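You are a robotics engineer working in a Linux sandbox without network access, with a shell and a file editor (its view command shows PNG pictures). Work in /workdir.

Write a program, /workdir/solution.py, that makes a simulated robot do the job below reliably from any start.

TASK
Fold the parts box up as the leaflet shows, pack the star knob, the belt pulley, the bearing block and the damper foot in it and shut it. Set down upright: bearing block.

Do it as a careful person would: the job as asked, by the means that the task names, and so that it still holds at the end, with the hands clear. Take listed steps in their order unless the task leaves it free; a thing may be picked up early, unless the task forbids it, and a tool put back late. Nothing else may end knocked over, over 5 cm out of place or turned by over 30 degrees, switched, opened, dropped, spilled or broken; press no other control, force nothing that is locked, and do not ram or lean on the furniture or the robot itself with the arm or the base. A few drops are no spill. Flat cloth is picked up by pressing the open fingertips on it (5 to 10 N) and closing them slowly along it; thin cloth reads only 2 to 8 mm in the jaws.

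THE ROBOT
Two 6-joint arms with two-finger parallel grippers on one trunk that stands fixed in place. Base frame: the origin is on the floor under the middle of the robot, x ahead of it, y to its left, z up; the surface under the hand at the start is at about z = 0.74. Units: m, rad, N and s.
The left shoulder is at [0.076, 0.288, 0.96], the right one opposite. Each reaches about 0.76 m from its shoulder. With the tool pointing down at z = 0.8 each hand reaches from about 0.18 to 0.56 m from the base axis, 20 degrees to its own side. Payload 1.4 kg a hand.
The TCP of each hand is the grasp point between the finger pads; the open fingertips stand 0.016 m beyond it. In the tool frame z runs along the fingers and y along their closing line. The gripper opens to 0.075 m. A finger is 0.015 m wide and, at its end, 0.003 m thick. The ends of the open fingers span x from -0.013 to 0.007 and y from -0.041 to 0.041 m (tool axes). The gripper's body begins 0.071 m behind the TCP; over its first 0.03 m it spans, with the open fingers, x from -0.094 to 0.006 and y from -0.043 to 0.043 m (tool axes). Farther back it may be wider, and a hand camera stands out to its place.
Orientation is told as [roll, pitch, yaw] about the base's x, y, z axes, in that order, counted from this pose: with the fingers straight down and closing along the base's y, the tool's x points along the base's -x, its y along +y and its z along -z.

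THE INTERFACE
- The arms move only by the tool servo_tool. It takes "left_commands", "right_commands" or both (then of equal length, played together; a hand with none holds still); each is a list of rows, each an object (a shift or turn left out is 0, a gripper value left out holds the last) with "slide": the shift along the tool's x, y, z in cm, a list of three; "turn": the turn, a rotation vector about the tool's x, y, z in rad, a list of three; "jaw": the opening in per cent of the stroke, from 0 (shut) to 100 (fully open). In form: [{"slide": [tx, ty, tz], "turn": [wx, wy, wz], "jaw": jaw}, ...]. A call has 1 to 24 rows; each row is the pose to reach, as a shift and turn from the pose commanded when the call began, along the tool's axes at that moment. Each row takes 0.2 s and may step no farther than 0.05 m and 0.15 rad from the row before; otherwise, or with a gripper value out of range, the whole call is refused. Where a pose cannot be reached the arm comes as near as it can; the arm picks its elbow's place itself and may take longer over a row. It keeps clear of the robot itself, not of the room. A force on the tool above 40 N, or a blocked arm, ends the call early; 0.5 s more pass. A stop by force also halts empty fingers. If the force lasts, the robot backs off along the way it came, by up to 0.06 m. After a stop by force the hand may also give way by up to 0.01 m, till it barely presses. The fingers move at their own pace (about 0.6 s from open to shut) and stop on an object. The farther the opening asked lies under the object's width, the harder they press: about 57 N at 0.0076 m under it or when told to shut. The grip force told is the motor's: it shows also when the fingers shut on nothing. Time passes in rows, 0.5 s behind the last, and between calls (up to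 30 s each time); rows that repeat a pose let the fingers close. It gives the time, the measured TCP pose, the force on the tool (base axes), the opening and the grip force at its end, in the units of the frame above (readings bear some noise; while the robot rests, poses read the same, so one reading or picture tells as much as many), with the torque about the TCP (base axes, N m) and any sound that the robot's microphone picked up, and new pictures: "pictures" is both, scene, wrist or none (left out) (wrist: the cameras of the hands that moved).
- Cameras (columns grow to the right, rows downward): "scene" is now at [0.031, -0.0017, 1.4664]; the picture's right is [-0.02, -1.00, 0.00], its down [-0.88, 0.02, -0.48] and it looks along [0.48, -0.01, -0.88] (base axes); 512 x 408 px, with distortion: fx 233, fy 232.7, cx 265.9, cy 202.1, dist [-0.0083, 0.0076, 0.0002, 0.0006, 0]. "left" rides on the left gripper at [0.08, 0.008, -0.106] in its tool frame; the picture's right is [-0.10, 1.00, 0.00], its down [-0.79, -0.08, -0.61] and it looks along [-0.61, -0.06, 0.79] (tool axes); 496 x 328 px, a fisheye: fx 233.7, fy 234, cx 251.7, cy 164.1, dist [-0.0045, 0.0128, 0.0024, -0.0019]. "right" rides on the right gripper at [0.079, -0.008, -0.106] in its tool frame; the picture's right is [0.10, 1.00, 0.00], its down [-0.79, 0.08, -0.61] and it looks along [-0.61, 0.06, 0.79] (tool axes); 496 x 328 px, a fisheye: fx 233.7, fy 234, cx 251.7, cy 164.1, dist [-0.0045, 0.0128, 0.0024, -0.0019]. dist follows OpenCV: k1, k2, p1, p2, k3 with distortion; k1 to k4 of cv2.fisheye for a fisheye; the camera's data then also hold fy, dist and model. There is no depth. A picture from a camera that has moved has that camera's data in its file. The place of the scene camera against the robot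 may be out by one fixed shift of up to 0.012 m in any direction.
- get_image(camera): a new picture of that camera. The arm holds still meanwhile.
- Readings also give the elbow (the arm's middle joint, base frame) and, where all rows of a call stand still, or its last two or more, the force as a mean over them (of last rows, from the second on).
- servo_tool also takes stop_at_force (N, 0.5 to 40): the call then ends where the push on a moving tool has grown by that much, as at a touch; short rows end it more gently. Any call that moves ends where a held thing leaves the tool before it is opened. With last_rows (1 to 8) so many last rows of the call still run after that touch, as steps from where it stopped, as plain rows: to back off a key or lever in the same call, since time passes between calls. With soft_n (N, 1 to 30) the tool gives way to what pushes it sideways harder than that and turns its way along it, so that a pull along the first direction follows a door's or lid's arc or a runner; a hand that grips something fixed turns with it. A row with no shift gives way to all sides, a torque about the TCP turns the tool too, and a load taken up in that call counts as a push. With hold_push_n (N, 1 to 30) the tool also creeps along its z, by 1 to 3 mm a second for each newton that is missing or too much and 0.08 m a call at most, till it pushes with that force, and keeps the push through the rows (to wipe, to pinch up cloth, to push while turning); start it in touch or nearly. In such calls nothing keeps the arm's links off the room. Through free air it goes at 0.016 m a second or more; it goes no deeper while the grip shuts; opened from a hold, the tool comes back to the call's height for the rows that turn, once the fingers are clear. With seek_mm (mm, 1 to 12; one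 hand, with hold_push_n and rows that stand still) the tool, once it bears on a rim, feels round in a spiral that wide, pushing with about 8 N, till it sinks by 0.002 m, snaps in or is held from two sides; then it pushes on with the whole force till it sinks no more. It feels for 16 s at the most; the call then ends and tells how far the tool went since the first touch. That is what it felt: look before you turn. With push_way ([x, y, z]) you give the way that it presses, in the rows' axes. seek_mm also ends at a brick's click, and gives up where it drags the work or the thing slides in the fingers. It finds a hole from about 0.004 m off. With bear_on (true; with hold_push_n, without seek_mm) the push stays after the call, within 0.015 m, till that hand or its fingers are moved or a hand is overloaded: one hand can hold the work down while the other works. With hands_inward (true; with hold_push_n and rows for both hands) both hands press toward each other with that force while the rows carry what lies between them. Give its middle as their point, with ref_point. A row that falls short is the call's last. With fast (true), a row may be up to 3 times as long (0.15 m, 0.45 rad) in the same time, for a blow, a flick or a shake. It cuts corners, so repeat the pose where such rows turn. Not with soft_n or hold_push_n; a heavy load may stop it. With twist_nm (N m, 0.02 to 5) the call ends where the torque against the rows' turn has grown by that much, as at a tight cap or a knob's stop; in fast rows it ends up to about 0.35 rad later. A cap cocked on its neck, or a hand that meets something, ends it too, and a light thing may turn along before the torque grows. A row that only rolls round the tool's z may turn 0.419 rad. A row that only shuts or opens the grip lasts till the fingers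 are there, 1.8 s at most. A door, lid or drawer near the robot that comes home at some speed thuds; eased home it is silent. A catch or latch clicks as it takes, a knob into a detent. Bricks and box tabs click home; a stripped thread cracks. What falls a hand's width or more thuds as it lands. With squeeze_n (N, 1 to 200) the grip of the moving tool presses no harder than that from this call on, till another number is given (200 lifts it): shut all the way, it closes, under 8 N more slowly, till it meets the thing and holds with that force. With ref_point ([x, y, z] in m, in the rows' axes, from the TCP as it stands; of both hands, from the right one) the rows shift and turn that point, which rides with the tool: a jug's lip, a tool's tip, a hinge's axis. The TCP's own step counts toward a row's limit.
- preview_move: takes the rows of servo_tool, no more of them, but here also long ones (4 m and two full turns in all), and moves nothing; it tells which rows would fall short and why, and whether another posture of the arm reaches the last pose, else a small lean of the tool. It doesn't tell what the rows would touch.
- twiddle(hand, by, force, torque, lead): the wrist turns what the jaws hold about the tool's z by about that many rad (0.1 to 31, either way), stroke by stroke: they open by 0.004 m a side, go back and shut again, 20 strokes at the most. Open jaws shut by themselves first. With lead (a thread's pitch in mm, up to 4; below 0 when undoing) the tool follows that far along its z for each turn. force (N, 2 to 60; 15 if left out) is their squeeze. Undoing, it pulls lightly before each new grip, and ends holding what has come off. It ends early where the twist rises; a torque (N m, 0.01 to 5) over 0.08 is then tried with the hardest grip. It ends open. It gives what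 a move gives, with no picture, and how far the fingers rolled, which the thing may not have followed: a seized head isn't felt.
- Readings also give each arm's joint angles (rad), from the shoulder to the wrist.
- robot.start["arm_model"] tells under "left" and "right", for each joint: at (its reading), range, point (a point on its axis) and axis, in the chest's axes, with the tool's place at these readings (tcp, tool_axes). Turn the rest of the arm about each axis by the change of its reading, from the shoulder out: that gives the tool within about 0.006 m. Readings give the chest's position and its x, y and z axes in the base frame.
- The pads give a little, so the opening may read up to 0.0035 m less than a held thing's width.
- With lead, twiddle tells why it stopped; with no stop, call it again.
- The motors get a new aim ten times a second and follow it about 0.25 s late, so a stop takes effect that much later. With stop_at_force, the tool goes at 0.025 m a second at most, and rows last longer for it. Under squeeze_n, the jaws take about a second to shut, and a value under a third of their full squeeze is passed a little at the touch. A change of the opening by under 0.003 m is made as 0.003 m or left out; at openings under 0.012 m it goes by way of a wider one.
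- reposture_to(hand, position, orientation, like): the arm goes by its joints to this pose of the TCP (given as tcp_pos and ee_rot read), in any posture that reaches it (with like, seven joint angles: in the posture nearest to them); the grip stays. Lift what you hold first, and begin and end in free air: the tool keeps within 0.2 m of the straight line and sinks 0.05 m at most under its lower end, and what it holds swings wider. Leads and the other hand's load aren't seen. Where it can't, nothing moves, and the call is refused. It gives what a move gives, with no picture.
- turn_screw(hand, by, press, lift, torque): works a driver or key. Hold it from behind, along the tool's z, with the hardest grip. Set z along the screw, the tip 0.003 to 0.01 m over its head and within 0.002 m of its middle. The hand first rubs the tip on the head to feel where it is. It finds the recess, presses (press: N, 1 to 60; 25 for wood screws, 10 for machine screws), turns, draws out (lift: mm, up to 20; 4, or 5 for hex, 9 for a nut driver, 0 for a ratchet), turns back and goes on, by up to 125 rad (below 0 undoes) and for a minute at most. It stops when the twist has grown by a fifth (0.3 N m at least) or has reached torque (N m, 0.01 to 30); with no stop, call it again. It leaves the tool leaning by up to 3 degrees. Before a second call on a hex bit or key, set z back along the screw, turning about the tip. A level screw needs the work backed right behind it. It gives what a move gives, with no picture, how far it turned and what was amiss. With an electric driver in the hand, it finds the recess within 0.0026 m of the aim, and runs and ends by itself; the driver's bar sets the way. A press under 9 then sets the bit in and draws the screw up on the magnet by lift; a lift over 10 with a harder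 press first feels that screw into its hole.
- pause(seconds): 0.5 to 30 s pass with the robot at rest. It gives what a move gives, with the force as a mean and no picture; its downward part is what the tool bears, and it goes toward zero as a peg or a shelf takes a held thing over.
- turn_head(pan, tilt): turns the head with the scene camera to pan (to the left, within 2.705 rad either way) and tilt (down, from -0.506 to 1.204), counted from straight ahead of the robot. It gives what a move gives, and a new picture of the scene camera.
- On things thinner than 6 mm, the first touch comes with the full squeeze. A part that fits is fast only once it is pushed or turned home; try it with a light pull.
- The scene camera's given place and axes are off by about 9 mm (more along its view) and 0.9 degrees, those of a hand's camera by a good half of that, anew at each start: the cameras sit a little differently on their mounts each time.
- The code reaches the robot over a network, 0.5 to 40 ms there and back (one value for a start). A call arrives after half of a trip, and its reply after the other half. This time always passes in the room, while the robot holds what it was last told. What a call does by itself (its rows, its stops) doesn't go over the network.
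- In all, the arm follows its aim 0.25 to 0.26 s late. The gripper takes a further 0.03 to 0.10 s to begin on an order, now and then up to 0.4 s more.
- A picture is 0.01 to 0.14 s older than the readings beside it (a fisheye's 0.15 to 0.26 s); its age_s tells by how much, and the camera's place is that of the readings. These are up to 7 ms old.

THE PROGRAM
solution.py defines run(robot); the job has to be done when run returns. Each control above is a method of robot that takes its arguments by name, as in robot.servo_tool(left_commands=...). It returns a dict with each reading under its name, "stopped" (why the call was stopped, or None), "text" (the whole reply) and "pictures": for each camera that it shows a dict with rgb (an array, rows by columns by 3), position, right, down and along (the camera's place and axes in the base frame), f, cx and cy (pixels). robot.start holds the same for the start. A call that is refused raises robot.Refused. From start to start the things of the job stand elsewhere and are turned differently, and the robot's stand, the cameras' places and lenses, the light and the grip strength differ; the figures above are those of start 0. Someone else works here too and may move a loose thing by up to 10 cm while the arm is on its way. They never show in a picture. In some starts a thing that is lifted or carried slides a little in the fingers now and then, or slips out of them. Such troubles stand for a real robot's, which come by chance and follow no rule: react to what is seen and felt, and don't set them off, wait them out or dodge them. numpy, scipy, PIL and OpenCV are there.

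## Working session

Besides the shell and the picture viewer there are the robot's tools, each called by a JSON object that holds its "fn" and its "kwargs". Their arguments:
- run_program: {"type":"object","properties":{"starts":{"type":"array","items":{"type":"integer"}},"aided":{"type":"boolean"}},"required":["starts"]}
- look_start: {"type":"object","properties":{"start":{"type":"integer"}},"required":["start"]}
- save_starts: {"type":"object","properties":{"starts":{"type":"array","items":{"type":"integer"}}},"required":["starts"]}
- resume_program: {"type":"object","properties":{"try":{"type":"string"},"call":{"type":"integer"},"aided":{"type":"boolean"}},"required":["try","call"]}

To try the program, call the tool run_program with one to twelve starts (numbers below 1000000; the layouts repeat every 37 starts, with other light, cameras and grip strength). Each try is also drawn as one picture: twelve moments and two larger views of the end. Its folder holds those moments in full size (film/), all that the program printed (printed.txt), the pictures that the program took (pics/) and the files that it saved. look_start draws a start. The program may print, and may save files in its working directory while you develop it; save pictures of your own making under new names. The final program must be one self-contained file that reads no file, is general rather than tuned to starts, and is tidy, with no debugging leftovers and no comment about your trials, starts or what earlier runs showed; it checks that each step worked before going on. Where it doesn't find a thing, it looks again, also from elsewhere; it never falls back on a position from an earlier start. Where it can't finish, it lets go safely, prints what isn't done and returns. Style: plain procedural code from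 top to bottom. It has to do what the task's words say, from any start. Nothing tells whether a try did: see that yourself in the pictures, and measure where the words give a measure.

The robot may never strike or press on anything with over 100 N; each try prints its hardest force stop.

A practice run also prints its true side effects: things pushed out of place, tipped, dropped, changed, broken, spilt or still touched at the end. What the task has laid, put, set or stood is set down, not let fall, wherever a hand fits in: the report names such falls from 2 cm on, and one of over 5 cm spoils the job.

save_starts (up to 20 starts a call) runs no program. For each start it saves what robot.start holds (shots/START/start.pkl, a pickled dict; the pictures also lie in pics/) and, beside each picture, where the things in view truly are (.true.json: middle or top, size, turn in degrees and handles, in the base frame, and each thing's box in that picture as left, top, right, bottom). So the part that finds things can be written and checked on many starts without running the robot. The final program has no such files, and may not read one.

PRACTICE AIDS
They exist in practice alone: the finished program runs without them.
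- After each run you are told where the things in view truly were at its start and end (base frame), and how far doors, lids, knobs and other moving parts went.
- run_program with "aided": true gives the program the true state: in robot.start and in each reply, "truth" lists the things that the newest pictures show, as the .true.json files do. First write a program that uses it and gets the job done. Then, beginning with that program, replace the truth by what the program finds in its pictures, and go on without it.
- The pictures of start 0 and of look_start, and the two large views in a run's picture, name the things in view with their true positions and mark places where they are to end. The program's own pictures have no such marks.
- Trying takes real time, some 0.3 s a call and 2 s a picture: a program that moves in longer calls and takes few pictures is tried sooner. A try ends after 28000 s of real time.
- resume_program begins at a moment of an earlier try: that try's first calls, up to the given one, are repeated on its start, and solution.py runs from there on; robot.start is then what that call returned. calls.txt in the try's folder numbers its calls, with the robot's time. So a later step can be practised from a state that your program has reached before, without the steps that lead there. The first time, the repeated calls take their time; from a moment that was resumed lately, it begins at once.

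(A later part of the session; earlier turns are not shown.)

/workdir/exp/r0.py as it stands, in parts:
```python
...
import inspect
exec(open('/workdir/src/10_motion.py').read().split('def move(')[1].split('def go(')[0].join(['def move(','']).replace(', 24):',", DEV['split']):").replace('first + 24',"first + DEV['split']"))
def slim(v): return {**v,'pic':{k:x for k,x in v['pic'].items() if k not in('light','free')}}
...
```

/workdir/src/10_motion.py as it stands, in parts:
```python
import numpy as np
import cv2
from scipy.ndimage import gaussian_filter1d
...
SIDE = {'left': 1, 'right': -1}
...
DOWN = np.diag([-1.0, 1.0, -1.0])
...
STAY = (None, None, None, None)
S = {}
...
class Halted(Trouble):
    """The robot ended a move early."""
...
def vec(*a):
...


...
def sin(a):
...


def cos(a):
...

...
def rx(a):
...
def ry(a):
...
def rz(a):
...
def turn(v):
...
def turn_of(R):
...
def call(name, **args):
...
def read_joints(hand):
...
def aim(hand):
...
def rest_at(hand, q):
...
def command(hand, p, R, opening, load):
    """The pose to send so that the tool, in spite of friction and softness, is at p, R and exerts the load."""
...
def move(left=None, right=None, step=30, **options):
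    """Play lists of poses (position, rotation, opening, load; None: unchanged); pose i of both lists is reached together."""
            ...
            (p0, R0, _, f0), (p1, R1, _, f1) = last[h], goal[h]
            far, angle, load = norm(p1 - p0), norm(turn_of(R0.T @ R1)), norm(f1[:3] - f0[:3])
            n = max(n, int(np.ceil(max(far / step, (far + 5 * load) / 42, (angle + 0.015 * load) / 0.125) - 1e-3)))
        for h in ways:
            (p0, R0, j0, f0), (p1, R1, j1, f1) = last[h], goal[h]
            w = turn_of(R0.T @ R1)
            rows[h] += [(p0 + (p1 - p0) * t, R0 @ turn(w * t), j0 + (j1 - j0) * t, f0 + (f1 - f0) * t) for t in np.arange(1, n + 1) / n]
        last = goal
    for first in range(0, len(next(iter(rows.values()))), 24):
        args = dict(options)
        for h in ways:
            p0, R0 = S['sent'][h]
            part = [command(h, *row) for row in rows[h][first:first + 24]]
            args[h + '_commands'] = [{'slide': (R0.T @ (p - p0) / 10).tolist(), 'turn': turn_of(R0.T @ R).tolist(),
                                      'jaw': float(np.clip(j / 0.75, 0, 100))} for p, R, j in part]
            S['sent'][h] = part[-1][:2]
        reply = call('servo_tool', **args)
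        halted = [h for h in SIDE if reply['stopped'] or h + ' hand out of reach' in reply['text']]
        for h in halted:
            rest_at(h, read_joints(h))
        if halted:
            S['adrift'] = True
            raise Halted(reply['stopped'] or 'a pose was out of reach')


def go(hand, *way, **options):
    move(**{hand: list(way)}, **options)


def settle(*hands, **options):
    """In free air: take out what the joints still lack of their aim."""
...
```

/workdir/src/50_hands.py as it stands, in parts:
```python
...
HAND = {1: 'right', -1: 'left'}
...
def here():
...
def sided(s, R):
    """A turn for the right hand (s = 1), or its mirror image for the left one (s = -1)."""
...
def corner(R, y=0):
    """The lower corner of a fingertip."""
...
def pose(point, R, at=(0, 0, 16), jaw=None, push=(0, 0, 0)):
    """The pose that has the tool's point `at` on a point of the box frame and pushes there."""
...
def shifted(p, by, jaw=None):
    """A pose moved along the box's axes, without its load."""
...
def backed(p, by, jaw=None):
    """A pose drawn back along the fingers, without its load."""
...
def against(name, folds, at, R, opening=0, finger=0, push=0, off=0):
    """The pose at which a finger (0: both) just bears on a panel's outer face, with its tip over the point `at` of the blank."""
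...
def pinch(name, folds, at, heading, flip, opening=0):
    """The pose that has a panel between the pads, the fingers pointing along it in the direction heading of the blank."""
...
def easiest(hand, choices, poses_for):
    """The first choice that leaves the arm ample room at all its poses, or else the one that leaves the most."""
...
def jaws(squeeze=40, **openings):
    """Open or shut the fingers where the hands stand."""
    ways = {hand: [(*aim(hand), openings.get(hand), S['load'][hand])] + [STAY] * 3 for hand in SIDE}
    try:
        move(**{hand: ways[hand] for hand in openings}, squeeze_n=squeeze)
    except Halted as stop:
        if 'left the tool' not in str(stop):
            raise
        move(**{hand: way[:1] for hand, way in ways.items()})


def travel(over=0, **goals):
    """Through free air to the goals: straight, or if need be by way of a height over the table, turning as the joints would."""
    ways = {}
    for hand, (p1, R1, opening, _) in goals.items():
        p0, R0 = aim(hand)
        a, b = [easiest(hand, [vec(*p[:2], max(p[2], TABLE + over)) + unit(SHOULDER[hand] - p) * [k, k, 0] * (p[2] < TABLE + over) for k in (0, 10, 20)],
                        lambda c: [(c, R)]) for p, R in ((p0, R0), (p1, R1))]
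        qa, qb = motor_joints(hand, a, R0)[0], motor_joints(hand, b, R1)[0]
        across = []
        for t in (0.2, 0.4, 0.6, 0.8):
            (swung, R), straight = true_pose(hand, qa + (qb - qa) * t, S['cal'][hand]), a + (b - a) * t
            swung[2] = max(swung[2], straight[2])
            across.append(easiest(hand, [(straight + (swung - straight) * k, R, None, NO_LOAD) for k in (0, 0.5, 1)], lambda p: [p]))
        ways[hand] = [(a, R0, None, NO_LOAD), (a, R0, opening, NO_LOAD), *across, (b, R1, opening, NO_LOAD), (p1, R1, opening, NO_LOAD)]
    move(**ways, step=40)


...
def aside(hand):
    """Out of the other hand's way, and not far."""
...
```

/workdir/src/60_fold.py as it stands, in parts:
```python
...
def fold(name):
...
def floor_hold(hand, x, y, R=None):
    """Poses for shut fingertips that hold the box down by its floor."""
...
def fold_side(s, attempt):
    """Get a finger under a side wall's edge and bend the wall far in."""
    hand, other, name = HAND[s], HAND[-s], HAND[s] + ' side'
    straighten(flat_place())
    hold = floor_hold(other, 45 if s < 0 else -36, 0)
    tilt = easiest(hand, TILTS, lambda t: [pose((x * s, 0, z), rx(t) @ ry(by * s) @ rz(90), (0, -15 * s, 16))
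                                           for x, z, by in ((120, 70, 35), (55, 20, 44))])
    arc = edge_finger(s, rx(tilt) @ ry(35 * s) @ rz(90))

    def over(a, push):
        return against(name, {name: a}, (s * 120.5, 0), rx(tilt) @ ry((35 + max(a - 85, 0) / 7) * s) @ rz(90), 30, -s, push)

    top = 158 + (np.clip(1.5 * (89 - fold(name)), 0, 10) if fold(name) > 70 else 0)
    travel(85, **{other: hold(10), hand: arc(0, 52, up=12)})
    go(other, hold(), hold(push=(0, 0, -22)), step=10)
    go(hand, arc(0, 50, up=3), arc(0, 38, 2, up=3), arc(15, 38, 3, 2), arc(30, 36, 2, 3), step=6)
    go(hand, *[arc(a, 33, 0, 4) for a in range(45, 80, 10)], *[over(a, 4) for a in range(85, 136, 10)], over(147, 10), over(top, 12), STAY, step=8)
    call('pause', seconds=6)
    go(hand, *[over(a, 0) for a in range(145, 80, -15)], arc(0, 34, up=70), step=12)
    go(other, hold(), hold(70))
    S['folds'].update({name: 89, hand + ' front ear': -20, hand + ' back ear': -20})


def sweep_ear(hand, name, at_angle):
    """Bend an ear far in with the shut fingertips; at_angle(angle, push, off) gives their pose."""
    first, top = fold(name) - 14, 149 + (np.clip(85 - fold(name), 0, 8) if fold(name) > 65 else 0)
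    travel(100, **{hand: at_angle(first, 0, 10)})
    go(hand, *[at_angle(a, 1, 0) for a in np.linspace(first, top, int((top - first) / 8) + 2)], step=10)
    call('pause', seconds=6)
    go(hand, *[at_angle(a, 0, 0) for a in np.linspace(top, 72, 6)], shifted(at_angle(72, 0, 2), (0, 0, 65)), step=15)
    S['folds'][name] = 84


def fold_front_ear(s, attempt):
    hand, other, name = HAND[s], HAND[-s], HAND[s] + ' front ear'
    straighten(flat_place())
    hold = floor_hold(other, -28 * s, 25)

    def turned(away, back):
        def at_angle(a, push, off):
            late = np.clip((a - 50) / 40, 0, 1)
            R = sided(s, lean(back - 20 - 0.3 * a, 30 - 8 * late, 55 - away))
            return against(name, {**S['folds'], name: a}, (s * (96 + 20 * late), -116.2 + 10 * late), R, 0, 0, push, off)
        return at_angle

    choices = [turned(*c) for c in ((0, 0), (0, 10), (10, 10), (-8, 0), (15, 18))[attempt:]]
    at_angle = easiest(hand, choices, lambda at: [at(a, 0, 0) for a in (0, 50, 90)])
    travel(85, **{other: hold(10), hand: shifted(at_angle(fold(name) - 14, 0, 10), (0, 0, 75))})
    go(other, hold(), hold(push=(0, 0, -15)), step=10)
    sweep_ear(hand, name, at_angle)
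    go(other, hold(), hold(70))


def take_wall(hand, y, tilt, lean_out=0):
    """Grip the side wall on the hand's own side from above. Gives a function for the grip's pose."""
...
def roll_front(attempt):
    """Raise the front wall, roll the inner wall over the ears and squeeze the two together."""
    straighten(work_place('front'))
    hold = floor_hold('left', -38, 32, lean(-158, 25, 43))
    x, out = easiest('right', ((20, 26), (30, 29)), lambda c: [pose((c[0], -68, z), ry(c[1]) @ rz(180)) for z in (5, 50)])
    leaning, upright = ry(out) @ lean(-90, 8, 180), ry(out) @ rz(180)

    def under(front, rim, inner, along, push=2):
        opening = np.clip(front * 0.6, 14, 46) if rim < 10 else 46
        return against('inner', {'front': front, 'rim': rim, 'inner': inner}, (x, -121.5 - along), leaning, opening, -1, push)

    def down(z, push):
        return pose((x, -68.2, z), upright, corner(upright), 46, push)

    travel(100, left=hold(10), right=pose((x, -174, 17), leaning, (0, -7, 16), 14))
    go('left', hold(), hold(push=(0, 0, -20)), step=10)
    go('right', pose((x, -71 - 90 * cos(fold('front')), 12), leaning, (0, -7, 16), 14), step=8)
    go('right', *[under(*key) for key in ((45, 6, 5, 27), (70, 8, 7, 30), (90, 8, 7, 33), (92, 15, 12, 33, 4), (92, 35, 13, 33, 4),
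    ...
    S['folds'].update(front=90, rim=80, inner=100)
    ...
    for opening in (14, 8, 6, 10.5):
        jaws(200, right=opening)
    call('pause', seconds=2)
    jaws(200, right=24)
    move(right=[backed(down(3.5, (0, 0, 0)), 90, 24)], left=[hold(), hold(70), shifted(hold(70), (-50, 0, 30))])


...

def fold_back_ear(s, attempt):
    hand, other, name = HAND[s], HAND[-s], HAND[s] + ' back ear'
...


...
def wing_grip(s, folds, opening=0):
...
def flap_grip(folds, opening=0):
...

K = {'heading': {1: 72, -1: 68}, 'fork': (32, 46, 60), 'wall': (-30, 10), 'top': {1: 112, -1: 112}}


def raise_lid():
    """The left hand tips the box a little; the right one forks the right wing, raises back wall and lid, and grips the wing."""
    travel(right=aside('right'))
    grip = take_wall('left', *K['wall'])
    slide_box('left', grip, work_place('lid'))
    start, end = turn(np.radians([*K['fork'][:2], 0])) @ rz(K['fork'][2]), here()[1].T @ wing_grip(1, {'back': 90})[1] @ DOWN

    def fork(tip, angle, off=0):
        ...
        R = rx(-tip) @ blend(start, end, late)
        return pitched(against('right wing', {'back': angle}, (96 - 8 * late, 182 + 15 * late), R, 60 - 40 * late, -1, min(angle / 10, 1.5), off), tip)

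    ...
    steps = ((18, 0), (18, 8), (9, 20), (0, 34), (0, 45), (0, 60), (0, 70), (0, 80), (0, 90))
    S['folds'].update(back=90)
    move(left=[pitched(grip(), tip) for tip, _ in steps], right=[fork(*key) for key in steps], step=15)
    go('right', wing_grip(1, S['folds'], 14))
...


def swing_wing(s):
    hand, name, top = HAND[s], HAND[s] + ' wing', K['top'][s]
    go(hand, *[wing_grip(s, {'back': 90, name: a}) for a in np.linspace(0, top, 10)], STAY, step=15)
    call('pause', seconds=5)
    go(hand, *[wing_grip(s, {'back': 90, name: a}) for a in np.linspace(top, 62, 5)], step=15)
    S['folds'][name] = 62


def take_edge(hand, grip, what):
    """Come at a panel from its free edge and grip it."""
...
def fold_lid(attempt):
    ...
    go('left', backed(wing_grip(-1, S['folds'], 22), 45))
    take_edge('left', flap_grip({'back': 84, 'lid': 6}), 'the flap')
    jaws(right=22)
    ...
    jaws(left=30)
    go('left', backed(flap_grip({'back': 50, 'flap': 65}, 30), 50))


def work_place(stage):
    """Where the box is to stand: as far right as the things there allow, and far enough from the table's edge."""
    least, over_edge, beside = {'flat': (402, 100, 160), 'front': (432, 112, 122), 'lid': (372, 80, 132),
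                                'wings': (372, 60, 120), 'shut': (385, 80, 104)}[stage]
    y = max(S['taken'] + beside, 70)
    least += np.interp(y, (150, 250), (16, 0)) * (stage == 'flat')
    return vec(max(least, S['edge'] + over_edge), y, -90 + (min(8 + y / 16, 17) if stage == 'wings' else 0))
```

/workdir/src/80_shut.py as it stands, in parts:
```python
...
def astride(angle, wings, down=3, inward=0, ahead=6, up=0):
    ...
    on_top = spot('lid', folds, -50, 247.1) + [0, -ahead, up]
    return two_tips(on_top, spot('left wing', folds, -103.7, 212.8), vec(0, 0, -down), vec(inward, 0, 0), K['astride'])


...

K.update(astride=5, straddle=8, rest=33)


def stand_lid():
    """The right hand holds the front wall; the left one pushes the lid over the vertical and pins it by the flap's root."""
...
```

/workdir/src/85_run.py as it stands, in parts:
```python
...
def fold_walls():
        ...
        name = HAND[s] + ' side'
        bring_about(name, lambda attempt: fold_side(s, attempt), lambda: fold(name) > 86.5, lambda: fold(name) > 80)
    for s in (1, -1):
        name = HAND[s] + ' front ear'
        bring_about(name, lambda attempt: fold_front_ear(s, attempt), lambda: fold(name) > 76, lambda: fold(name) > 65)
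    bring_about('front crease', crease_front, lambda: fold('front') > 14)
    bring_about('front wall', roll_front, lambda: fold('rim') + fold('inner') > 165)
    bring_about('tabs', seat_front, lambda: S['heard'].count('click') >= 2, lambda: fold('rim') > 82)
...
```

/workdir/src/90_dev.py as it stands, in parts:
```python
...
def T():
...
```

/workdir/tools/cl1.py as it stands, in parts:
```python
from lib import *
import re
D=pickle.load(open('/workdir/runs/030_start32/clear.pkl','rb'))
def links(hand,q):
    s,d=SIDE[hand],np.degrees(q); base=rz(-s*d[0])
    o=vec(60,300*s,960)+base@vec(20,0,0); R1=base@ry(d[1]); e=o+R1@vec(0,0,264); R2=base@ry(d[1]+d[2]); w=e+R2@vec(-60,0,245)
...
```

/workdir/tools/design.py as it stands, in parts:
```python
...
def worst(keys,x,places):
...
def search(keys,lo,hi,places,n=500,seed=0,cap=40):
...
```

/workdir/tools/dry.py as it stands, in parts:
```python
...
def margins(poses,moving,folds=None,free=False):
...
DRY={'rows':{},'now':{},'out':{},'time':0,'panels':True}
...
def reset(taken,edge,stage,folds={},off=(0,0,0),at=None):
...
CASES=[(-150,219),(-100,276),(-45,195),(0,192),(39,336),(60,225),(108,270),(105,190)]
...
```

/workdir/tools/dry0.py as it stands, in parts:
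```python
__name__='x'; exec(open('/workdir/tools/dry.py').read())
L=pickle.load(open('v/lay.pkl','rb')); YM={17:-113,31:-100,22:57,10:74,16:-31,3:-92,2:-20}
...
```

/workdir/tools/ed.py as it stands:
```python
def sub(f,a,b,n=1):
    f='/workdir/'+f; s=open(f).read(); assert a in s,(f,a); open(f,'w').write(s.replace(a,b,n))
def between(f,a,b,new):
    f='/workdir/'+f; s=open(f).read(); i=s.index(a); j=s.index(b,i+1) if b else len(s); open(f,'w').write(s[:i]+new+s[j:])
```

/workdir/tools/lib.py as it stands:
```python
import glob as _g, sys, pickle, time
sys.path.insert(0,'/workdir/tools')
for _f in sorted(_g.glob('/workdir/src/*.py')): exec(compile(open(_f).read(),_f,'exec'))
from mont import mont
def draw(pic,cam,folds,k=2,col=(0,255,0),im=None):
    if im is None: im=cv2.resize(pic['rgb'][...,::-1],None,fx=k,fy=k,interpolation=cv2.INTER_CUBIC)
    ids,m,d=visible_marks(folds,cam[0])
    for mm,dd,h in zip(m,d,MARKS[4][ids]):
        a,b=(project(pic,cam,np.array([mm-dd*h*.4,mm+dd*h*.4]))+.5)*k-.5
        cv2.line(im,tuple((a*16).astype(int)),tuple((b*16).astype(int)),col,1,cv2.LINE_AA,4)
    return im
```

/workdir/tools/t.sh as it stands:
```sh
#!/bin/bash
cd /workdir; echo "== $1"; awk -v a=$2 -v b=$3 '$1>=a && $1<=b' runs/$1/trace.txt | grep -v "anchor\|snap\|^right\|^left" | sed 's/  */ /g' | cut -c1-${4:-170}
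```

```bash
cd /workdir; tools/t.sh 081_start32 207 251; cat tools/dry.py
```

```text
== 081_start32
208 travel<raise_lid:2 R[349,-37,174] e2,0,2 F0,0,-1 g75 
209 travel<take_wall:8 L[-86,-36,58] e0,-1,1 F0,0,2 g26 
210 settle<take_wall:9 L[-86,-36,58] e-1,0,-1 F0,1,0 g26 
211 take_wall:10 L[-86,-27,9] e-1,1,-1 F0,-1,1 g26 
212 jaws<take_wall:11 L[-86,-27,9] e0,1,-1 F0,-1,1 g2 
213 slide_box:3 L[-86,-27,9] e0,2,-1 F2,2,1 g2 
214 raise_lid:12 L[-86,-32,23] e0,0,0 F2,2,-1 g2 box d0,-7,-1 t18 
215 travel<raise_lid:13 R[126,186,74] e0,0,-1 F2,-2,2 g60 box d0,-7,-1 t18 
216 raise_lid:14 R[81,186,74] e-1,0,-1 F2,-3,1 g60 box d0,-7,-1 t18 
217 raise_lid:17 L[-86,-27,9] e2,-1,1 F0,-2,2 g2 R[88,63,127] e1,2,-1 F-1,2,-4 g20 LS92 RBE88 LID18 box d5,-7,-3 t3 
218 raise_lid:18 R[90,72,124] e1,3,0 F0,-1,1 g14 box d4,-7,-3 t3 
219 jaws<raise_lid:19 R[90,72,124] e1,3,-0 F0,0,-0 g2 FL-2 RW-2 box d3,-7,-3 t2 
220 raise_lid:25 L[-86,-27,9] e0,-1,0 F1,1,-1 g2 R[90,72,124] e0,3,-1 F0,-3,0 g2 box d3,-6,-3 t2 
221 raise_lid:25 L[-86,-27,9] e2,0,0 F0,0,-2 g2 R[90,72,124] e0,2,-0 F-1,-3,-0 g2 box d4,-6,-3 t2 
222 raise_lid:25 L[-86,-27,9] e3,0,0 F3,1,-0 g2 R[90,72,124] e1,2,-0 F-1,-3,-0 g2 box d5,-6,-3 t2 
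223 jaws<leave_wall:1 L[-86,-27,9] e1,0,0 F0,0,1 g26 box d5,-9,-3 t3 
224 leave_wall:2 L[-86,-38,68] e0,1,2 F0,0,-2 g26 box d5,-9,-3 t3 
225 raise_lid:27 L[-156,-48,88] e1,2,0 F1,2,-0 g34 BW72 box d5,-9,-3 t3 
226 travel<take_edge:2 L[-132,72,141] e-2,2,-1 F1,-2,1 g34 box d4,-10,-3 t3 
227 settle<take_edge:3 L[-132,72,141] e0,1,-2 F-2,2,-1 g34 box d4,-10,-3 t3 
228 take_edge:4 L[-90,72,124] e1,0,2 F-1,2,1 g34 box d4,-10,-3 t3 
229 jaws<take_edge:5 L[-90,72,124] e1,0,0 F1,0,1 g2 RW-0 box d7,-14,-0 t3 
230 swing_wing:2 L[-79,64,124] e5,0,2 F-5,-2,2 g2 LID20 LW111 box d10,-8,0 t3 
231 swing_wing:3 box d10,-8,0 t3 
232 swing_wing:4 L[-86,64,124] e2,-1,4 F2,2,-2 g2 BW70 LW62 box d7,-12,-0 t3 
233 swing_wing:2 R[79,64,124] e1,0,-0 F3,-2,1 g2 LID19 RW111 box d3,-14,0 t2 
234 swing_wing:3 box d3,-14,0 t2 
235 swing_wing:4 R[86,64,124] e1,1,0 F1,-2,-2 g2 RW62 box d3,-14,0 t2 
236 jaws<fold_lid:6 L[-86,64,124] e1,-1,3 F1,2,-1 g22 box d1,-14,0 t3 
237 fold_lid:7 L[-105,27,141] e1,-1,3 F0,1,-1 g22 box d1,-14,0 t3 
238 travel<take_edge:2 L[-58,76,224] e1,0,2 F0,-2,-2 g34 box d1,-14,0 t3 
239 settle<take_edge:3 L[-58,76,224] e-1,-2,-1 F0,1,2 g34 box d1,-14,0 t3 
240 take_edge:4 L[-33,76,186] e0,0,-1 F-1,-1,1 g34 box d1,-14,0 t3 
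241 jaws<take_edge:5 L[-33,76,186] e0,-1,-3 F-1,-1,0 g2 FL-0 RW61 box d-2,-13,-1 t3 
242 jaws<fold_lid:9 R[86,64,124] e-1,0,1 F-1,1,-1 g22 BW68 FL1 box d-2,-16,-1 t3 
243 fold_lid:10 R[105,27,140] e0,1,-1 F-1,3,-2 g22 box d-1,-16,-1 t3 
244 travel<fold_lid:11 R[331,-116,174] e0,-1,1 F0,-2,-0 g22 box d-1,-17,-0 t4 
245 fold_lid:13 L[-33,170,142] e1,0,3 F1,0,3 g2 LID45 FL9 box d-2,238,-2 t20 
246 fold_lid:14 RW59 box d-2,238,-2 t20 
247 fold_lid:15 L[-33,180,145] e2,8,6 F-1,-5,4 g2 LID42 FL-8 box d-3,191,-1 
248 jaws<fold_lid:17 L[-33,180,145] e3,2,2 F-1,-2,1 g30 LID38 FL0 box d-3,190,-1 
249 fold_lid:18 L[-61,163,182] e1,-2,0 F0,0,-1 g30 RBE86 BW48 LID23 box d27,37,35 
250 travel<look:1 L[-65,-24,143] e0,-1,-1 F0,2,1 g75 R[65,-25,143] e0,0,-0 F0,-3,-0 g75 RBE84 BW34 LID21 box d109,-19,69 
exec(open('/workdir/tools/lib.py').read())
import inspect
SL,SX,SBOX=pickle.load(open('/workdir/v/spheres.pkl','rb'))
def spheres(hand,q):
    s,d=SIDE[hand],np.degrees(q); base=rz(-s*d[0])
    o=vec(60,300*s,960)+base@vec(20,0,0); R1=base@ry(d[1]); e=o+R1@vec(0,0,264); R2=base@ry(d[1]+d[2]); w=e+R2@vec(-60,0,245)
    R3=base@ry(d[1]+d[2]+d[3]); w2=w+R3@vec(0,0,74); R4=R3@rx(s*(90-d[4])); p,R=pose_for(hand,q)
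    return np.array([o,e,w,w2,p])[SL]+np.einsum('sij,sj->si',np.array([R1,R2,R3,R4,R])[SL],SX[:,:3])
def grid(*a): return np.stack(np.meshgrid(*a),-1).reshape(-1,3)
BODY=np.vstack([grid(np.linspace(-94,6,7),np.linspace(-45,45,7),[-71]),grid(np.linspace(-94,6,7),[-55,55],[-85,-110]),grid([-94,6],np.linspace(-45,45,5),[-90,-110]),grid([30,65,102],[-20,0,20],[-95,-130])])
def hand_points(opening,h0=6):
    h,u,v=[a.ravel() for a in np.meshgrid(np.arange(h0,86,7),np.linspace(0,1,5),[0,1])]
    return np.vstack([BODY]+[np.stack([6-u*(13+h),s*(opening/2+v*(2.6+0.27*h)),16-h],1) for s in (1,-1)])
def panel_gap(pts,folds):
    best=(99,'')
    for n,(R,t) in frames(folds).items():
        if n in DRY.get('skip',()) or (abs(R[2,2]-1)<1e-6 and abs(t[2])<1e-6): continue
        a=(pts-t)@R; o=np.array(PANELS[n][3],float)
        if n=='inner': o=o[[0,1,10,11]]
        way=unit(np.roll(o,-1,0)-o); d=a[:,None,:2]-o
        out=np.maximum(-(way[:,0]*d[...,1]-way[:,1]*d[...,0]).min(1),0)
        best=min(best,(np.hypot(out,a[:,2]-1.5).min()-1.5,n))
    return best
def margins(poses,moving,folds=None,free=False):
    m={}; sp={}; c,B=here()
    for h,(p,R,j,load) in poses.items():
        q,_=joints_for(h,p,R); k=h[0]; sp[h]=spheres(h,q+give(h,q,load))
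        if h not in moving: continue
        lim=np.minimum(q-LIMITS[:,0],LIMITS[:,1]-q); lim[2]=9
        m[k+'q%d'%(lim.argmin()+1)]=np.degrees(lim.min())*2-10
        w=p-R@vec(44,0,166.3)-vec(60,300*SIDE[h],960); ph=q[1:4].sum()
        m[k+'reach']=516.2-np.hypot(np.hypot(*w[:2])-20-74*np.sin(ph),w[2]-74*np.cos(ph))-15
        m[k+'plate']=(norm(sp[h]-np.clip(sp[h],[-300,-500,SBOX[1]],[SBOX[0],500,SBOX[2]]))-SX[:,3])[2:].min()-8
        if DRY.get('why') and m[k+'plate']<-5: print(h,np.round(p),np.round(np.degrees(q)),(norm(sp[h]-np.clip(sp[h],[-300,-500,SBOX[1]],[SBOX[0],500,SBOX[2]]))-SX[:,3])[2:].argmin()+2,round(m[k+'plate']),round(room(h,[(p,R)]),2)); DRY['why']-=1
        m[k+'table']=min((p+BODY@R.T)[:,2].min(),(spheres(h,q)[:,2]-SX[:,3])[:21].min())-TABLE-20
        pts=p+hand_points(j or 0,0)@R.T
        m[k+'tray']=np.maximum(pts[:,1]-S['taken'],pts[:,2]-np.where(pts[:,1]>S['taken']-15,754,775)).min()-5
        m[k+'easel']=np.maximum(S.get('easel',600)+np.maximum(pts[:,2]-740,0)*.2-pts[:,0],230-pts[:,1]).min()
        if folds is not None:
            g,n=panel_gap((p+hand_points(j or 0,0 if free else DRY.get('h0',40))@R.T-c)@B,folds); m[k+':'+n]=(g-4)*3 if free or g>0 else (g-4)*3-100*0
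    m['arms']=(norm(sp['left'][:,None]-sp['right'])-SX[:,3][:,None]-SX[:,3]).min()-12
    return m
DRY={'rows':{},'now':{},'out':{},'time':0,'panels':True}
_command=command
def command(hand,p,R,opening,load):
    DRY['rows'].setdefault(hand,[]).append((p,R,opening,load)); S['aim'][hand],S['jaw'][hand],S['load'][hand]=joints_for(hand,p,R)[0],opening,load
    return p,R,opening
def call(name,**a):
    DRY['time']+=a.get('seconds',0)+.5
    if name=='servo_tool':
        st=inspect.stack(0); free=any(f.function=='travel' for f in st)
        f=next(f for f in st[1:] if f.function not in('back','move','go','travel','jaws','settle','play'))
        rows=DRY['rows']; n=len(next(iter(rows.values()))); DRY['time']+=n*.2
        for i in range(n):
            for h in rows: DRY['now'][h]=rows[h][i]
            if i%2 and i<n-1: continue
            for k,v in margins(DRY['now'],rows,S['folds'] if DRY['panels'] else None,free).items():
                if v<DRY['out'].get(k,(999,))[0]: DRY['out'][k]=(round(v),f.lineno if 'src' in f.filename else 0)
        DRY['rows']={}
    return {'stopped':None,'text':''}
gap=lambda h:6; straighten=lambda g:0; flat_place=flat_place if len(sys.argv)>1 and sys.argv[1].isdigit() else lambda:work_place('flat')
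read_joints=lambda h:S['aim'][h]
def reset(taken,edge,stage,folds={},off=(0,0,0),at=None):
    S.clear(); S.update(taken=taken,edge=edge,folds=dict(folds),heard='',views=[]); S.update({k:{} for k in('aim','sent','load','trim','lag','jaw','cal')})
    S['places']=[work_place(stage)+off]
    for h in SIDE: S['cal'][h]=np.zeros(15)
    for h in SIDE:
        p=(at or look_pose)(h); rest_at(h,joints_for(h,*p[:2])[0]); S['jaw'][h]=75; DRY['now'][h]=(p[0],p[1],75,NO_LOAD)
    DRY['out']={}; DRY['time']=0
def back(): travel(**{h:look_pose(h) for h in SIDE})
F1={'left side':89,'left front ear':-20,'left back ear':-20}; F2={**F1,'right side':89,'right front ear':-20,'right back ear':-20}
F3={**F2,'left front ear':84,'right front ear':84}; F4={**F3,'front':90,'rim':90,'inner':90}; F5={**F4,'left back ear':85,'right back ear':85}
F6={**F5,'back':45,'left wing':65,'right wing':65,'flap':63}
STAGES={'cr':('flat',{},lambda:crease_side(1,0)),'cl':('flat',{'right side':18},lambda:crease_side(-1,0)),'ls':('flat',{'left side':18,'right side':18},lambda:fold_side(-1,0)),'rs':('flat',{**F1,'right side':18},lambda:fold_side(1,0)),'re':('flat',F2,lambda:fold_front_ear(1,0)),'le':('flat',{**F2,'right front ear':84},lambda:fold_front_ear(-1,0)),
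 'crease':('flat',F3,lambda:crease_front(0)),'roll':('front',{**F3,'front':22},lambda:roll_front(0)),'seat':('front',F4,lambda:seat_front(0)),
 'lb':('front',F4,lambda:fold_back_ear(-1,0)),'rb':('lid',{**F4,'left back ear':85},lambda:fold_back_ear(1,0)),'lid':('lid',F5,lambda:fold_lid(0)),'shut':('shut',F6,lambda:shut_lid(0))}
CASES=[(-150,219),(-100,276),(-45,195),(0,192),(39,336),(60,225),(108,270),(105,190)]
def trial(name,case,off=(0,0,0),ret=True):
    st,f,fn=STAGES[name]; reset(*case,st,f,off); fn()
    if ret: back()
    return sorted((v,k) for k,v in DRY['out'].items())
def report(names,cases=CASES,lim=10,off=(0,0,0)):
    for name in names:
        W={}
        for c in cases:
            for (v,l),k in trial(name,c,off):
                if v<lim and (':' not in k or '-p' in sys.argv): W.setdefault((k,l),[]).append(f'{c[0]}:{v}')
        print(name,'%.0fs'%DRY['time'],' | '.join(f'{k}@{l} '+(' '.join(v) if len(v)<len(cases) else 'all '+v[0]+' '+v[-2]) for (k,l),v in W.items()))
if __name__=='__main__': report([a for a in sys.argv[1:] if a!='-p'] or STAGES)
```

```bash
cd /workdir
tools/t.sh 081_start26 109 128; tools/t.sh 081_start10 150 159; tools/t.sh 081_start22 162 189 | grep -v "travel<look\|ear:1[5-9]\|sweep_ear:5"
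```

```text
== 081_start26
109 travel<fold_front_ear:14 L[-28,31,10] e1,2,-1 F-1,-1,1 g0 R[133,-88,88] e-1,1,2 F1,-2,-0 g0 
110 fold_front_ear:15 L[-28,31,3] e0,1,-2 F-3,1,16 g0 
111 travel<sweep_ear:3 R[133,-88,13] e-2,3,3 F0,0,2 g0 
112 sweep_ear:4 R[42,-59,29] e3,-4,-1 F4,-4,1 g0 RFE117 
113 sweep_ear:4 R[46,-48,29] e3,-8,-1 F4,-5,3 g0 RFE132 
114 sweep_ear:5 
115 sweep_ear:6 R[50,-97,86] e-1,0,2 F0,0,-1 g0 RFE77 
116 fold_front_ear:17 L[-28,31,70] e2,2,1 F-1,1,-1 g0 
117 travel<look:1 L[-65,-24,143] e0,1,-1 F-1,3,-0 g75 R[85,-47,125] e1,-1,1 F1,-1,-2 g75 
119 travel<fold_front_ear:14 L[-134,-88,87] e0,1,-1 F0,-1,0 g0 R[28,30,13] e0,0,2 F3,-2,1 g0 
120 fold_front_ear:15 R[28,30,6] e4,-2,-4 F3,-3,20 g0 
121 travel<sweep_ear:3 L[-134,-88,12] e2,1,-0 F0,0,2 g0 
122 sweep_ear:4 L[-44,-58,30] e-1,-1,0 F-1,-3,2 g0 LFE122 
123 sweep_ear:4 L[-47,-48,31] e0,-6,-0 F1,-6,4 g0 LS93 LFE129 
124 sweep_ear:5 
125 sweep_ear:6 L[-51,-97,87] e1,1,1 F1,0,-2 g0 LS91 LFE76 
126 fold_front_ear:17 R[28,30,73] e0,1,0 F-2,2,-0 g0 
127 travel<look:1 L[-65,-24,143] e0,1,-1 F0,-3,0 g75 R[85,-47,125] e-1,-1,0 F-4,3,-0 g75 
== 081_start10
150 travel<fold_front_ear:14 L[-133,-88,86] e1,0,-0 F1,-1,1 g0 R[28,30,12] e1,-2,5 F2,-1,1 g0 
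151 fold_front_ear:15 R[28,30,5] e6,-5,-5 F6,-3,19 g0 
152 travel<sweep_ear:3 L[-133,-88,11] e0,0,-1 F1,0,0 g0 
153 sweep_ear:4 L[-44,-58,31] e1,-4,1 F-4,-5,8 g0 LS92 LFE115 
154 sweep_ear:4 L[-47,-48,31] e4,-14,-0 F-5,-9,17 g0 
155 sweep_ear:5 
156 sweep_ear:6 L[-51,-97,87] e1,2,-1 F0,-2,-1 g0 LFE68 
157 fold_front_ear:17 R[28,30,72] e0,-2,-0 F0,0,-2 g0 box d-2,1,0 
158 travel<look:1 L[-65,-25,143] e1,0,0 F0,-3,0 g75 R[73,-41,134] e2,-2,2 F-1,1,0 g75 box d-2,1,0 
== 081_start22
162 travel<fold_front_ear:14 L[-135,-83,89] e-1,1,1 F2,-2,0 g0 R[28,30,12] e-1,-3,-2 F5,-3,1 g0 
164 travel<sweep_ear:3 L[-135,-83,14] e0,-1,-0 F-1,-1,1 g0 
165 sweep_ear:4 L[-42,-62,28] e-2,-5,1 F-2,-8,11 g0 LS92 LFE107 
166 sweep_ear:4 L[-48,-46,28] e3,-21,0 F-6,-12,20 g0 
168 sweep_ear:6 L[-50,-97,85] e-1,1,1 F-1,0,-2 g0 LFE63 
172 travel<fold_front_ear:14 L[-61,-112,86] e0,2,1 F-2,1,-1 g0 R[28,30,12] e-2,-2,1 F5,-3,2 g0 
174 travel<sweep_ear:3 L[-61,-112,11] e0,2,0 F-1,-1,1 g0 
175 sweep_ear:4 L[-48,-47,30] e1,-23,-0 F-3,-10,12 g0 LFE105 
177 sweep_ear:6 L[-52,-99,86] e-1,1,2 F0,0,-1 g0 LFE63 
181 travel<fold_front_ear:14 L[-60,-111,85] e-1,2,1 F-1,2,-1 g0 R[28,30,12] e-2,-3,1 F5,-3,1 g0 
183 travel<sweep_ear:3 L[-60,-111,10] e-2,2,-1 F0,1,2 g0 
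184 sweep_ear:4 L[-46,-48,30] e1,-27,-2 F-5,-11,11 g0 LS95 LFE94 
186 sweep_ear:6 L[-51,-97,86] e0,2,1 F1,0,-2 g0 
```

```bash
cd /workdir
cat > tools/d13.py <<'E'
import sys; sys.argv=sys.argv[:1]
src=open('/workdir/tools/dry.py').read().replace("if __name__=='__main__'","if 0"); exec(src)
from scipy.optimize import differential_evolution
CS=[(-150,219),(-45,195),(39,336),(108,270),(105,190)]
def overhang(R,s,a):
    d=vec(-s*cos(a),sin(a),0); T=R@DOWN
    ed=np.array([[0,.27,-1],[0,-.27,-1],[-1,.27,-1],[-1,-.27,-1]])@T.T
    return (ed@d/ed[:,2]).max()
def score(x,s,hold,show=False,cases=CS):
    hand,other,name=HAND[s],HAND[-s],HAND[s]+' front ear'; worst=[]
    for c in cases:
        reset(*c,'flat',F2)
        h=hold(other)
        for a in (-32,20,60,105,150):
            t=np.clip(a/150,0,1); R=sided(s,rx(x[0]+x[1]*t)@ry(x[2]+x[3]*t)@rz(x[4]+x[5]*t)); late=np.clip((a-50)/40,0,1)
            p=against(name,{**F2,name:a},(s*(96+20*late),-116.2+10*late),R,0,0,1,0)
            m=margins({hand:p,other:h},[hand],{**F2,name:a})
            m={k:v for k,v in m.items() if ':' not in k}
            m['over']=(0.45-overhang(R,s,a))*60
            worst+=[(round(v,1),k,c[0],a) for k,v in m.items()]
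    worst.sort()
    if show: print(s,np.round(x),worst[:7])
    return -sum(min(w[0],22) for w in worst[:4])/4
def wall(other):
    s=-SIDE[other]; R=rx(10)@ry(12*s)@rz(90); return pose((86*s,25,25),R,(0,0,0),0)
def floor(other): return floor_hold(other,28*-SIDE[other],25)(3,(0,0,-15))
from scipy.optimize import minimize
for hold in (floor,wall):
  for s in (1,-1):
    best=None
    for x0 in ((10,10,30,-15,150,10),(10,10,30,-15,120,40),(10,20,30,-20,60,-60)):
        r=minimize(score,vec(*x0),args=(s,hold),method='Nelder-Mead',options=dict(maxfev=90,initial_simplex=vec(*x0)+np.vstack([np.zeros(6),np.diag([8,8,8,8,20,20])])))
        if best is None or r.fun<best.fun: best=r
    print(hold.__name__,end=' '); score(best.x,s,hold,True)
E
time python tools/d13.py
```

```text
floor 1 [ 13.  20.  30. -13. 127.  54.] [(np.float64(11.5), 'over', -150, 60), (np.float64(11.5), 'over', -45, 60), (np.float64(11.5), 'over', 39, 60), (np.float64(11.5), 'over', 105, 60), (np.float64(11.5), 'over', 108, 60), (np.float64(11.5), 'rtray', -45, 20), (np.float64(11.5), 'rtray', 39, 20)]
floor -1 [ 16.  20.  34. -13. 129.  50.] [(np.float64(17.2), 'over', -150, 20), (np.float64(17.2), 'over', -45, 20), (np.float64(17.2), 'over', 39, 20), (np.float64(17.2), 'over', 105, 20), (np.float64(17.2), 'over', 108, 20), (np.float64(17.3), 'ltable', -150, -32), (np.float64(17.3), 'ltable', -45, -32)]
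wall 1 [ 13.  20.  30. -13. 127.  54.] [(np.float64(11.5), 'over', -150, 60), (np.float64(11.5), 'over', -45, 60), (np.float64(11.5), 'over', 39, 60), (np.float64(11.5), 'over', 105, 60), (np.float64(11.5), 'over', 108, 60), (np.float64(11.5), 'rtray', -45, 20), (np.float64(11.5), 'rtray', 39, 20)]
wall -1 [ 16.  20.  34. -13. 129.  50.] [(np.float64(17.2), 'over', -150, 20), (np.float64(17.2), 'over', -45, 20), (np.float64(17.2), 'over', 39, 20), (np.float64(17.2), 'over', 105, 20), (np.float64(17.2), 'over', 108, 20), (np.float64(17.3), 'ltable', -150, -32), (np.float64(17.3), 'ltable', -45, -32)]
real	1m42.402s
user	1m42.408s
sys	0m0.056s
```

```bash
cd /workdir; cat > tools/d14.py <<'E'
import sys; sys.argv=sys.argv[:1]
src=open('/workdir/tools/dry.py').read().replace("if __name__=='__main__'","if 0"); exec(src)
def trial(c,heading,flip,b0,b1,at):
    reset(*c,'wings',F5); worst=[]
    for t in np.linspace(0,1,5):
        f={**F5,'back':b0+(b1-b0)*t,'flap':112*t}
        L=pinch('flap',f,at,heading,flip); R=wing_grip(1,f)
        for name,P in (('',L),('b',backed(L,45,34))):
            if name and t>0.6: continue
            DRY['skip']=('flap','right wing')
            m=margins({'left':P,'right':R},['left','right'],f)
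            worst+=[(round(v),k,c[0],round(112*t)) for k,v in m.items() if 'tray' not in k]
    return worst
res=[]
for heading in (-30,-40,-50,-60,-75):
  for flip in (1,-1):
    for b0,b1 in ((90,90),(90,75),(90,60),(75,75)):
        w=sorted(sum([trial(c,heading,flip,b0,b1,(-50,269)) for c in CASES[::2]+CASES[-1:]],[]))
        seen=[];[seen.append(x) for x in w if x[1] not in [y[1] for y in seen]]
        res.append((w[0][0],heading,flip,b0,b1,seen[:3]))
for r in sorted(res,reverse=True)[:8]: print(r)
E
time python tools/d14.py
```

```text
(-63, -30, 1, 90, 75, [(-63, 'rreach', 39, 112), (-41, 'lq4', 105, 112), (-16, 'l:left wing', -150, 56)])
(-63, -30, 1, 75, 75, [(-63, 'rreach', 39, 0), (-41, 'lq4', 105, 112), (-16, 'l:left wing', -150, 56)])
(-63, -40, 1, 90, 75, [(-63, 'rreach', 39, 112), (-51, 'lq4', 105, 112), (-8, 'l:left wing', -150, 84)])
(-63, -40, 1, 75, 75, [(-63, 'rreach', 39, 0), (-51, 'lq4', 105, 112), (-8, 'l:left wing', -150, 84)])
(-63, -50, 1, 90, 75, [(-63, 'lq4', 105, 112), (-63, 'rreach', 39, 112), (-4, 'l:left wing', -150, 112)])
(-63, -50, 1, 75, 75, [(-63, 'lq4', 105, 112), (-63, 'rreach', 39, 0), (-4, 'l:left wing', -150, 112)])
(-75, -30, -1, 90, 75, [(-75, 'lq4', 105, 112), (-63, 'rreach', 39, 112), (5, 'lq6', 108, 56)])
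(-75, -30, -1, 75, 75, [(-75, 'lq4', 105, 112), (-63, 'rreach', 39, 0), (9, 'lq6', 108, 56)])
real	0m7.270s
user	0m7.442s
sys	0m0.032s
```

```bash
cd /workdir; cat > v/e.py <<'E'
exec(open('/workdir/tools/ed.py').read())
# benign stop in move
between('src/10_motion.py',"    for first in range(0, len(next","def go(","""    for first in range(0, len(next(iter(rows.values()))), 24):
        args = dict(options)
        for h in ways:
            p0, R0 = S['sent'][h]
            part = [command(h, *row) for row in rows[h][first:first + 24]]
            args[h + '_commands'] = [{'slide': (R0.T @ (p - p0) / 10).tolist(), 'turn': turn_of(R0.T @ R).tolist(),
                                      'jaw': float(np.clip(j / 0.75, 0, 100))} for p, R, j in part]
            S['sent'][h] = part[-1][:2]
        reply = call('servo_tool', **args)
        if reply['stopped'] or 'hand out of reach' in reply['text']:
            rest = {h: [(*aim(h), S['jaw'][h], S['load'][h])] for h in SIDE}
            for h in SIDE:
                if reply['stopped'] or h + ' hand out of reach' in reply['text']:
                    rest_at(h, read_joints(h))
            S['adrift'] = True
            let_slip = re.search(r'row (\\d+).*left the tool', reply['stopped'] or '')
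            if S.get('carrying') or not let_slip:
                raise Halted(reply['stopped'] or 'a pose was out of reach')
            return move(**{**rest, **{h: rows[h][first + int(let_slip[1]) - 1:] or rows[h][-1:] for h in ways}}, step=step, **options)


""")
sub('src/10_motion.py',"import numpy as np\n","import re\n\nimport numpy as np\n")
between('src/50_hands.py',"    ways = {hand: [(*aim(hand), openings.get","def travel","""    move(**{hand: [(None, None, opening, None)] + [STAY] * 3 for hand, opening in openings.items()}, squeeze_n=squeeze)


""")
F='src/60_fold.py'
sub(F,"top = 158 + (np.clip(1.5 * (89 - fold(name)), 0, 10) if fold(name) > 70 else 0)","top = 154 + (np.clip(1.5 * (86 - fold(name)), 0, 10) if fold(name) > 70 else 0)")
sub(F,"S['folds'].update({name: 89, hand + ' front ear': -20, hand + ' back ear': -20})","S['folds'].update({name: 86, hand + ' front ear': -15, hand + ' back ear': -15})")
sub(F,"149 + (np.clip(85 - fold(name), 0, 8)","152 + (np.clip(86 - fold(name), 0, 8)")
between(F,"    def turned(away, back):","    at_angle = easiest(hand, choices","""    def turned(back, yaw):
        def at_angle(a, push, off):
            late, t = np.clip((a - 50) / 40, 0, 1), max(a, 0) / 150
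            R = sided(s, rx(14 - back + 20 * t) @ ry(31 - 13 * t) @ rz(128 + yaw + 52 * t))
            return against(name, {**S['folds'], name: a}, (s * (96 + 20 * late), -116.2 + 10 * late), R, 0, 0, push, off)
        return at_angle

    choices = [turned(*c) for c in ((0, 0), (6, 0), (6, 15), (12, 10), (-4, -10))[attempt:]]
""")
sub(F,"for a in (0, 50, 90)])","for a in (0, 50, 90, 150)])")
between(F,"    call('pause', seconds=2)\n    jaws(200, right=24)","def fold_back_ear","""    press = rim_press('left', -58, 30)
    go('left', hold(), hold(65), press(68), press(56))
    press_rim('left', press)
    jaws(200, right=24)
    move(right=[backed(down(3.5, (0, 0, 0)), 90, 24)], left=[shifted(press(80), (-30, 0, 20))])


def rim_press(hand, x, out):
    \"\"\"Poses for shut fingertips that bear on the front wall's rim.\"\"\"
    R = easiest(hand, [rx(t) @ ry(-SIDE[hand] * (out + t / 2)) @ rz(90) for t in (0, 5, 10, 15, 20)], lambda R: [pose((x, -68, z), R) for z in (45, 80)])
    return lambda z, push=0: pose((x, -67.5, z), R, jaw=0, push=(0, 0, -push))


def press_rim(hand, press):
    \"\"\"Press the rim until the inner wall's tabs click into the floor.\"\"\"
    settle(hand)
    go(hand, press(49), press(47, 10), press(46, 20), press(46, 28), STAY, STAY, step=10)
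    call('pause', seconds=2)
    go(hand, press(47), press(80), step=10)
    S['folds'].update(front=90, rim=90, inner=90)


def seat_front(attempt):
    press = rim_press('left', (-30, 10, -50)[attempt % 3], 10)
    travel(80, right=aside('right'), left=press(56))
    press_rim('left', press)


""")
between(F,"K = {'heading'","def raise_lid","UPRIGHT = {'back': 72, 'lid': 18}\n\n\n")
sub(F,"take_wall('left', *K['wall'])","take_wall('left', -30, 10)")
sub(F,"turn(np.radians([*K['fork'][:2], 0])) @ rz(K['fork'][2]), here()[1].T @ wing_grip(1, {'back': 90})[1]","turn(np.radians([32, 46, 0])) @ rz(60), here()[1].T @ wing_grip(1, UPRIGHT)[1]")
sub(F,"against('right wing', {'back': angle}, ","against('right wing', {'back': 0.8 * angle, 'lid': 0.2 * angle}, ")
sub(F,"    S['folds'].update(back=90)\n","    S['folds'].update(UPRIGHT)\n")
sub(F,"hand, name, top = HAND[s], HAND[s] + ' wing', K['top'][s]","hand, name, top = HAND[s], HAND[s] + ' wing', 112")
sub(F,"wing_grip(s, {'back': 90, name: a})","wing_grip(s, {**UPRIGHT, name: a})",2)
between(F,"    take_edge('left', flap_grip(","    call('pause', seconds=5)\n    go('left', flap_grip({'back': 52","""    take_edge('left', flap_grip(UPRIGHT), 'the flap')
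    jaws(right=22)
    go('right', backed(wing_grip(1, S['folds'], 22), 45))
    hold = floor_hold('right', 36, -15)
    travel(85, right=hold(15))
    go('right', hold(), hold(push=(0, 0, -14)), step=10)
    S['folds'].update(back=52, lid=0)
    go('left', *[flap_grip({'back': 72 - 20 * t, 'lid': 18 - 16 * t, 'flap': 112 * t}) for t in np.linspace(0, 1, 10)], STAY, step=15)
""")
sub(F,"    go('left', backed(flap_grip({'back': 50, 'flap': 65}, 30), 50))\n","    move(left=[backed(flap_grip({'back': 50, 'flap': 65}, 30), 50)], right=[hold(), hold(70)])\n")
sub(F,"'lid': (372, 80, 132)","'lid': (365, 74, 132)")
sub(F,"'wings': (372, 60, 120)","'wings': (360, 47, 120)")
sub(F,"least += np.interp(y, (150, 250), (16, 0)) * (stage == 'flat')","least += np.interp(y, (130, 230), (18, 0)) * (stage in ('flat', 'front'))")
sub('src/80_shut.py',"K.update(astride=5, straddle=8, rest=33)\n\n\n","")
sub('src/80_shut.py',"K['astride']","5")
R='src/85_run.py'
sub(R,"lambda: fold(name) > 86.5, lambda: fold(name) > 80)","lambda: fold(name) > 81.5, lambda: fold(name) > 78)")
sub(R,"lambda: fold(name) > 76, lambda: fold(name) > 65)","lambda: fold(name) > 79, lambda: fold(name) > 65)")
sub(R,"lambda: fold('rim') + fold('inner') > 165)","lambda: fold('front') > 80 and fold('rim') + fold('inner') > 165)")
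E
python v/e.py; sed -i 's/^F1=.*/F1={"left side":86,"left front ear":-15,"left back ear":-15}; F2={**F1,"right side":86,"right front ear":-15,"right back ear":-15}/' tools/dry.py; python tools/dry.py re le roll seat lb rb lid -p | cut -c1-900
```

```text
re 27s r:right front ear@81 all -150:6 108:4 | rtray@80 -45:7 0:7 39:5 60:7 108:7 105:7
le 28s l:left front ear@81 all -150:6 108:7 | arms@0 -150:8 -100:8 -45:9 | r:right side@104 39:8 108:8 105:8 | rreach@0 108:-1 | lq6@83 108:2 | rreach@104 105:1 | lq6@81 105:3
roll 39s r:rim@181 all -150:-16 108:-16 | r:front@181 -150:-15 -100:-15 -45:-15 0:-15 39:-15 | arms@183 all -150:-14 108:-15 | r:right front ear@181 all -150:-13 108:-16 | rreach@179 108:3 105:5 | rplate@173 108:5 105:5
seat 14s 
lb 35s r:right side@132 all -150:-6 108:-14 | rplate@126 -150:5 -100:5 -45:5 0:5 60:5 | rplate@0 108:-12 105:-12
rb 36s l:left side@132 all -150:-2 108:-2 | r:right back ear@81 all -150:0 108:0 | r:right side@81 all -150:1 108:1 | rtray@80 -45:3 0:3 39:3 60:3 108:3 105:3
lid 94s r:lid@297 -150:-16 -100:-16 -45:-16 0:-16 | r:right wing@296 -150:-15 -100:-15 -45:-15 0:-15 108:-14 105:-14 | l:left wing@268 -150:-7 -100:-7 -45:-7 0:-7 39:-7 108:-8 105:-8 | l:flap@279 all -150:-3 108:-3 | l:left side@261 all -150:-2 108:-2 | lplate@253 -150:6 -100:6 -45:6 0:6 60:6 108:6 105:6 | lq4@299 0:8 60:4 108:5 105:5 | r:right wing@297 39:-16 60:-16 | l:left wing@279 60:-8 | lq6@277 108:-5 | arms@299 108:7 105:7 | lq6@276 105:-4
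```

```bash
cd /workdir; cat > tools/d15.py <<'E'
import sys; sys.argv=sys.argv[:1]
src=open('/workdir/tools/dry.py').read().replace("if __name__=='__main__'","if 0"); exec(src)
res=[]
for xr,outr in ((20,26),(30,29),(38,31)):
  for x in (-58,-72):
    for out in (30,38):
      for t in (-10,0,10):
        for yaw in (90,70,45,0):
          w=[]
          for c in CASES[::2]+CASES[-1:]:
            reset(*c,'front',F4); up=ry(outr)@rz(180); R=pose((xr,-68.2,3.5),up,corner(up),10)
            for z,push in ((46,28),(75,0)):
                L=pose((x,-67.5,z),rx(t)@ry(-out)@rz(yaw),jaw=0,push=(0,0,-push))
                w+=[(round(v),k,c[0]) for k,v in margins({'left':L,'right':R},['left']).items()]
          w.sort(); res.append((w[0][0],xr,x,out,t,yaw,w[0][1:]))
for xr in (20,30,38):
    for r in [r for r in sorted(res,reverse=True) if r[1]==xr][:3]+[r for r in sorted(res,reverse=True) if r[1]==xr and r[5]==90][:3]: print(r)
E
python tools/d15.py
```

```text
(22, 20, -72, 38, -10, 90, ('arms', -150))
(20, 20, -72, 38, 0, 90, ('arms', -150))
(16, 20, -72, 38, 10, 90, ('arms', 39))
(22, 20, -72, 38, -10, 90, ('arms', -150))
(20, 20, -72, 38, 0, 90, ('arms', -150))
(16, 20, -72, 38, 10, 90, ('arms', 39))
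(34, 30, -72, 38, 0, 90, ('arms', -150))
(33, 30, -72, 38, -10, 90, ('lq4', 108))
(30, 30, -72, 38, 10, 90, ('arms', -150))
(34, 30, -72, 38, 0, 90, ('arms', -150))
(33, 30, -72, 38, -10, 90, ('lq4', 108))
(30, 30, -72, 38, 10, 90, ('arms', -150))
(41, 38, -72, 38, 0, 90, ('arms', -150))
(37, 38, -72, 30, -10, 90, ('arms', -150))
(36, 38, -72, 38, 10, 90, ('arms', -150))
(41, 38, -72, 38, 0, 90, ('arms', -150))
(37, 38, -72, 30, -10, 90, ('arms', -150))
(36, 38, -72, 38, 10, 90, ('arms', -150))
```

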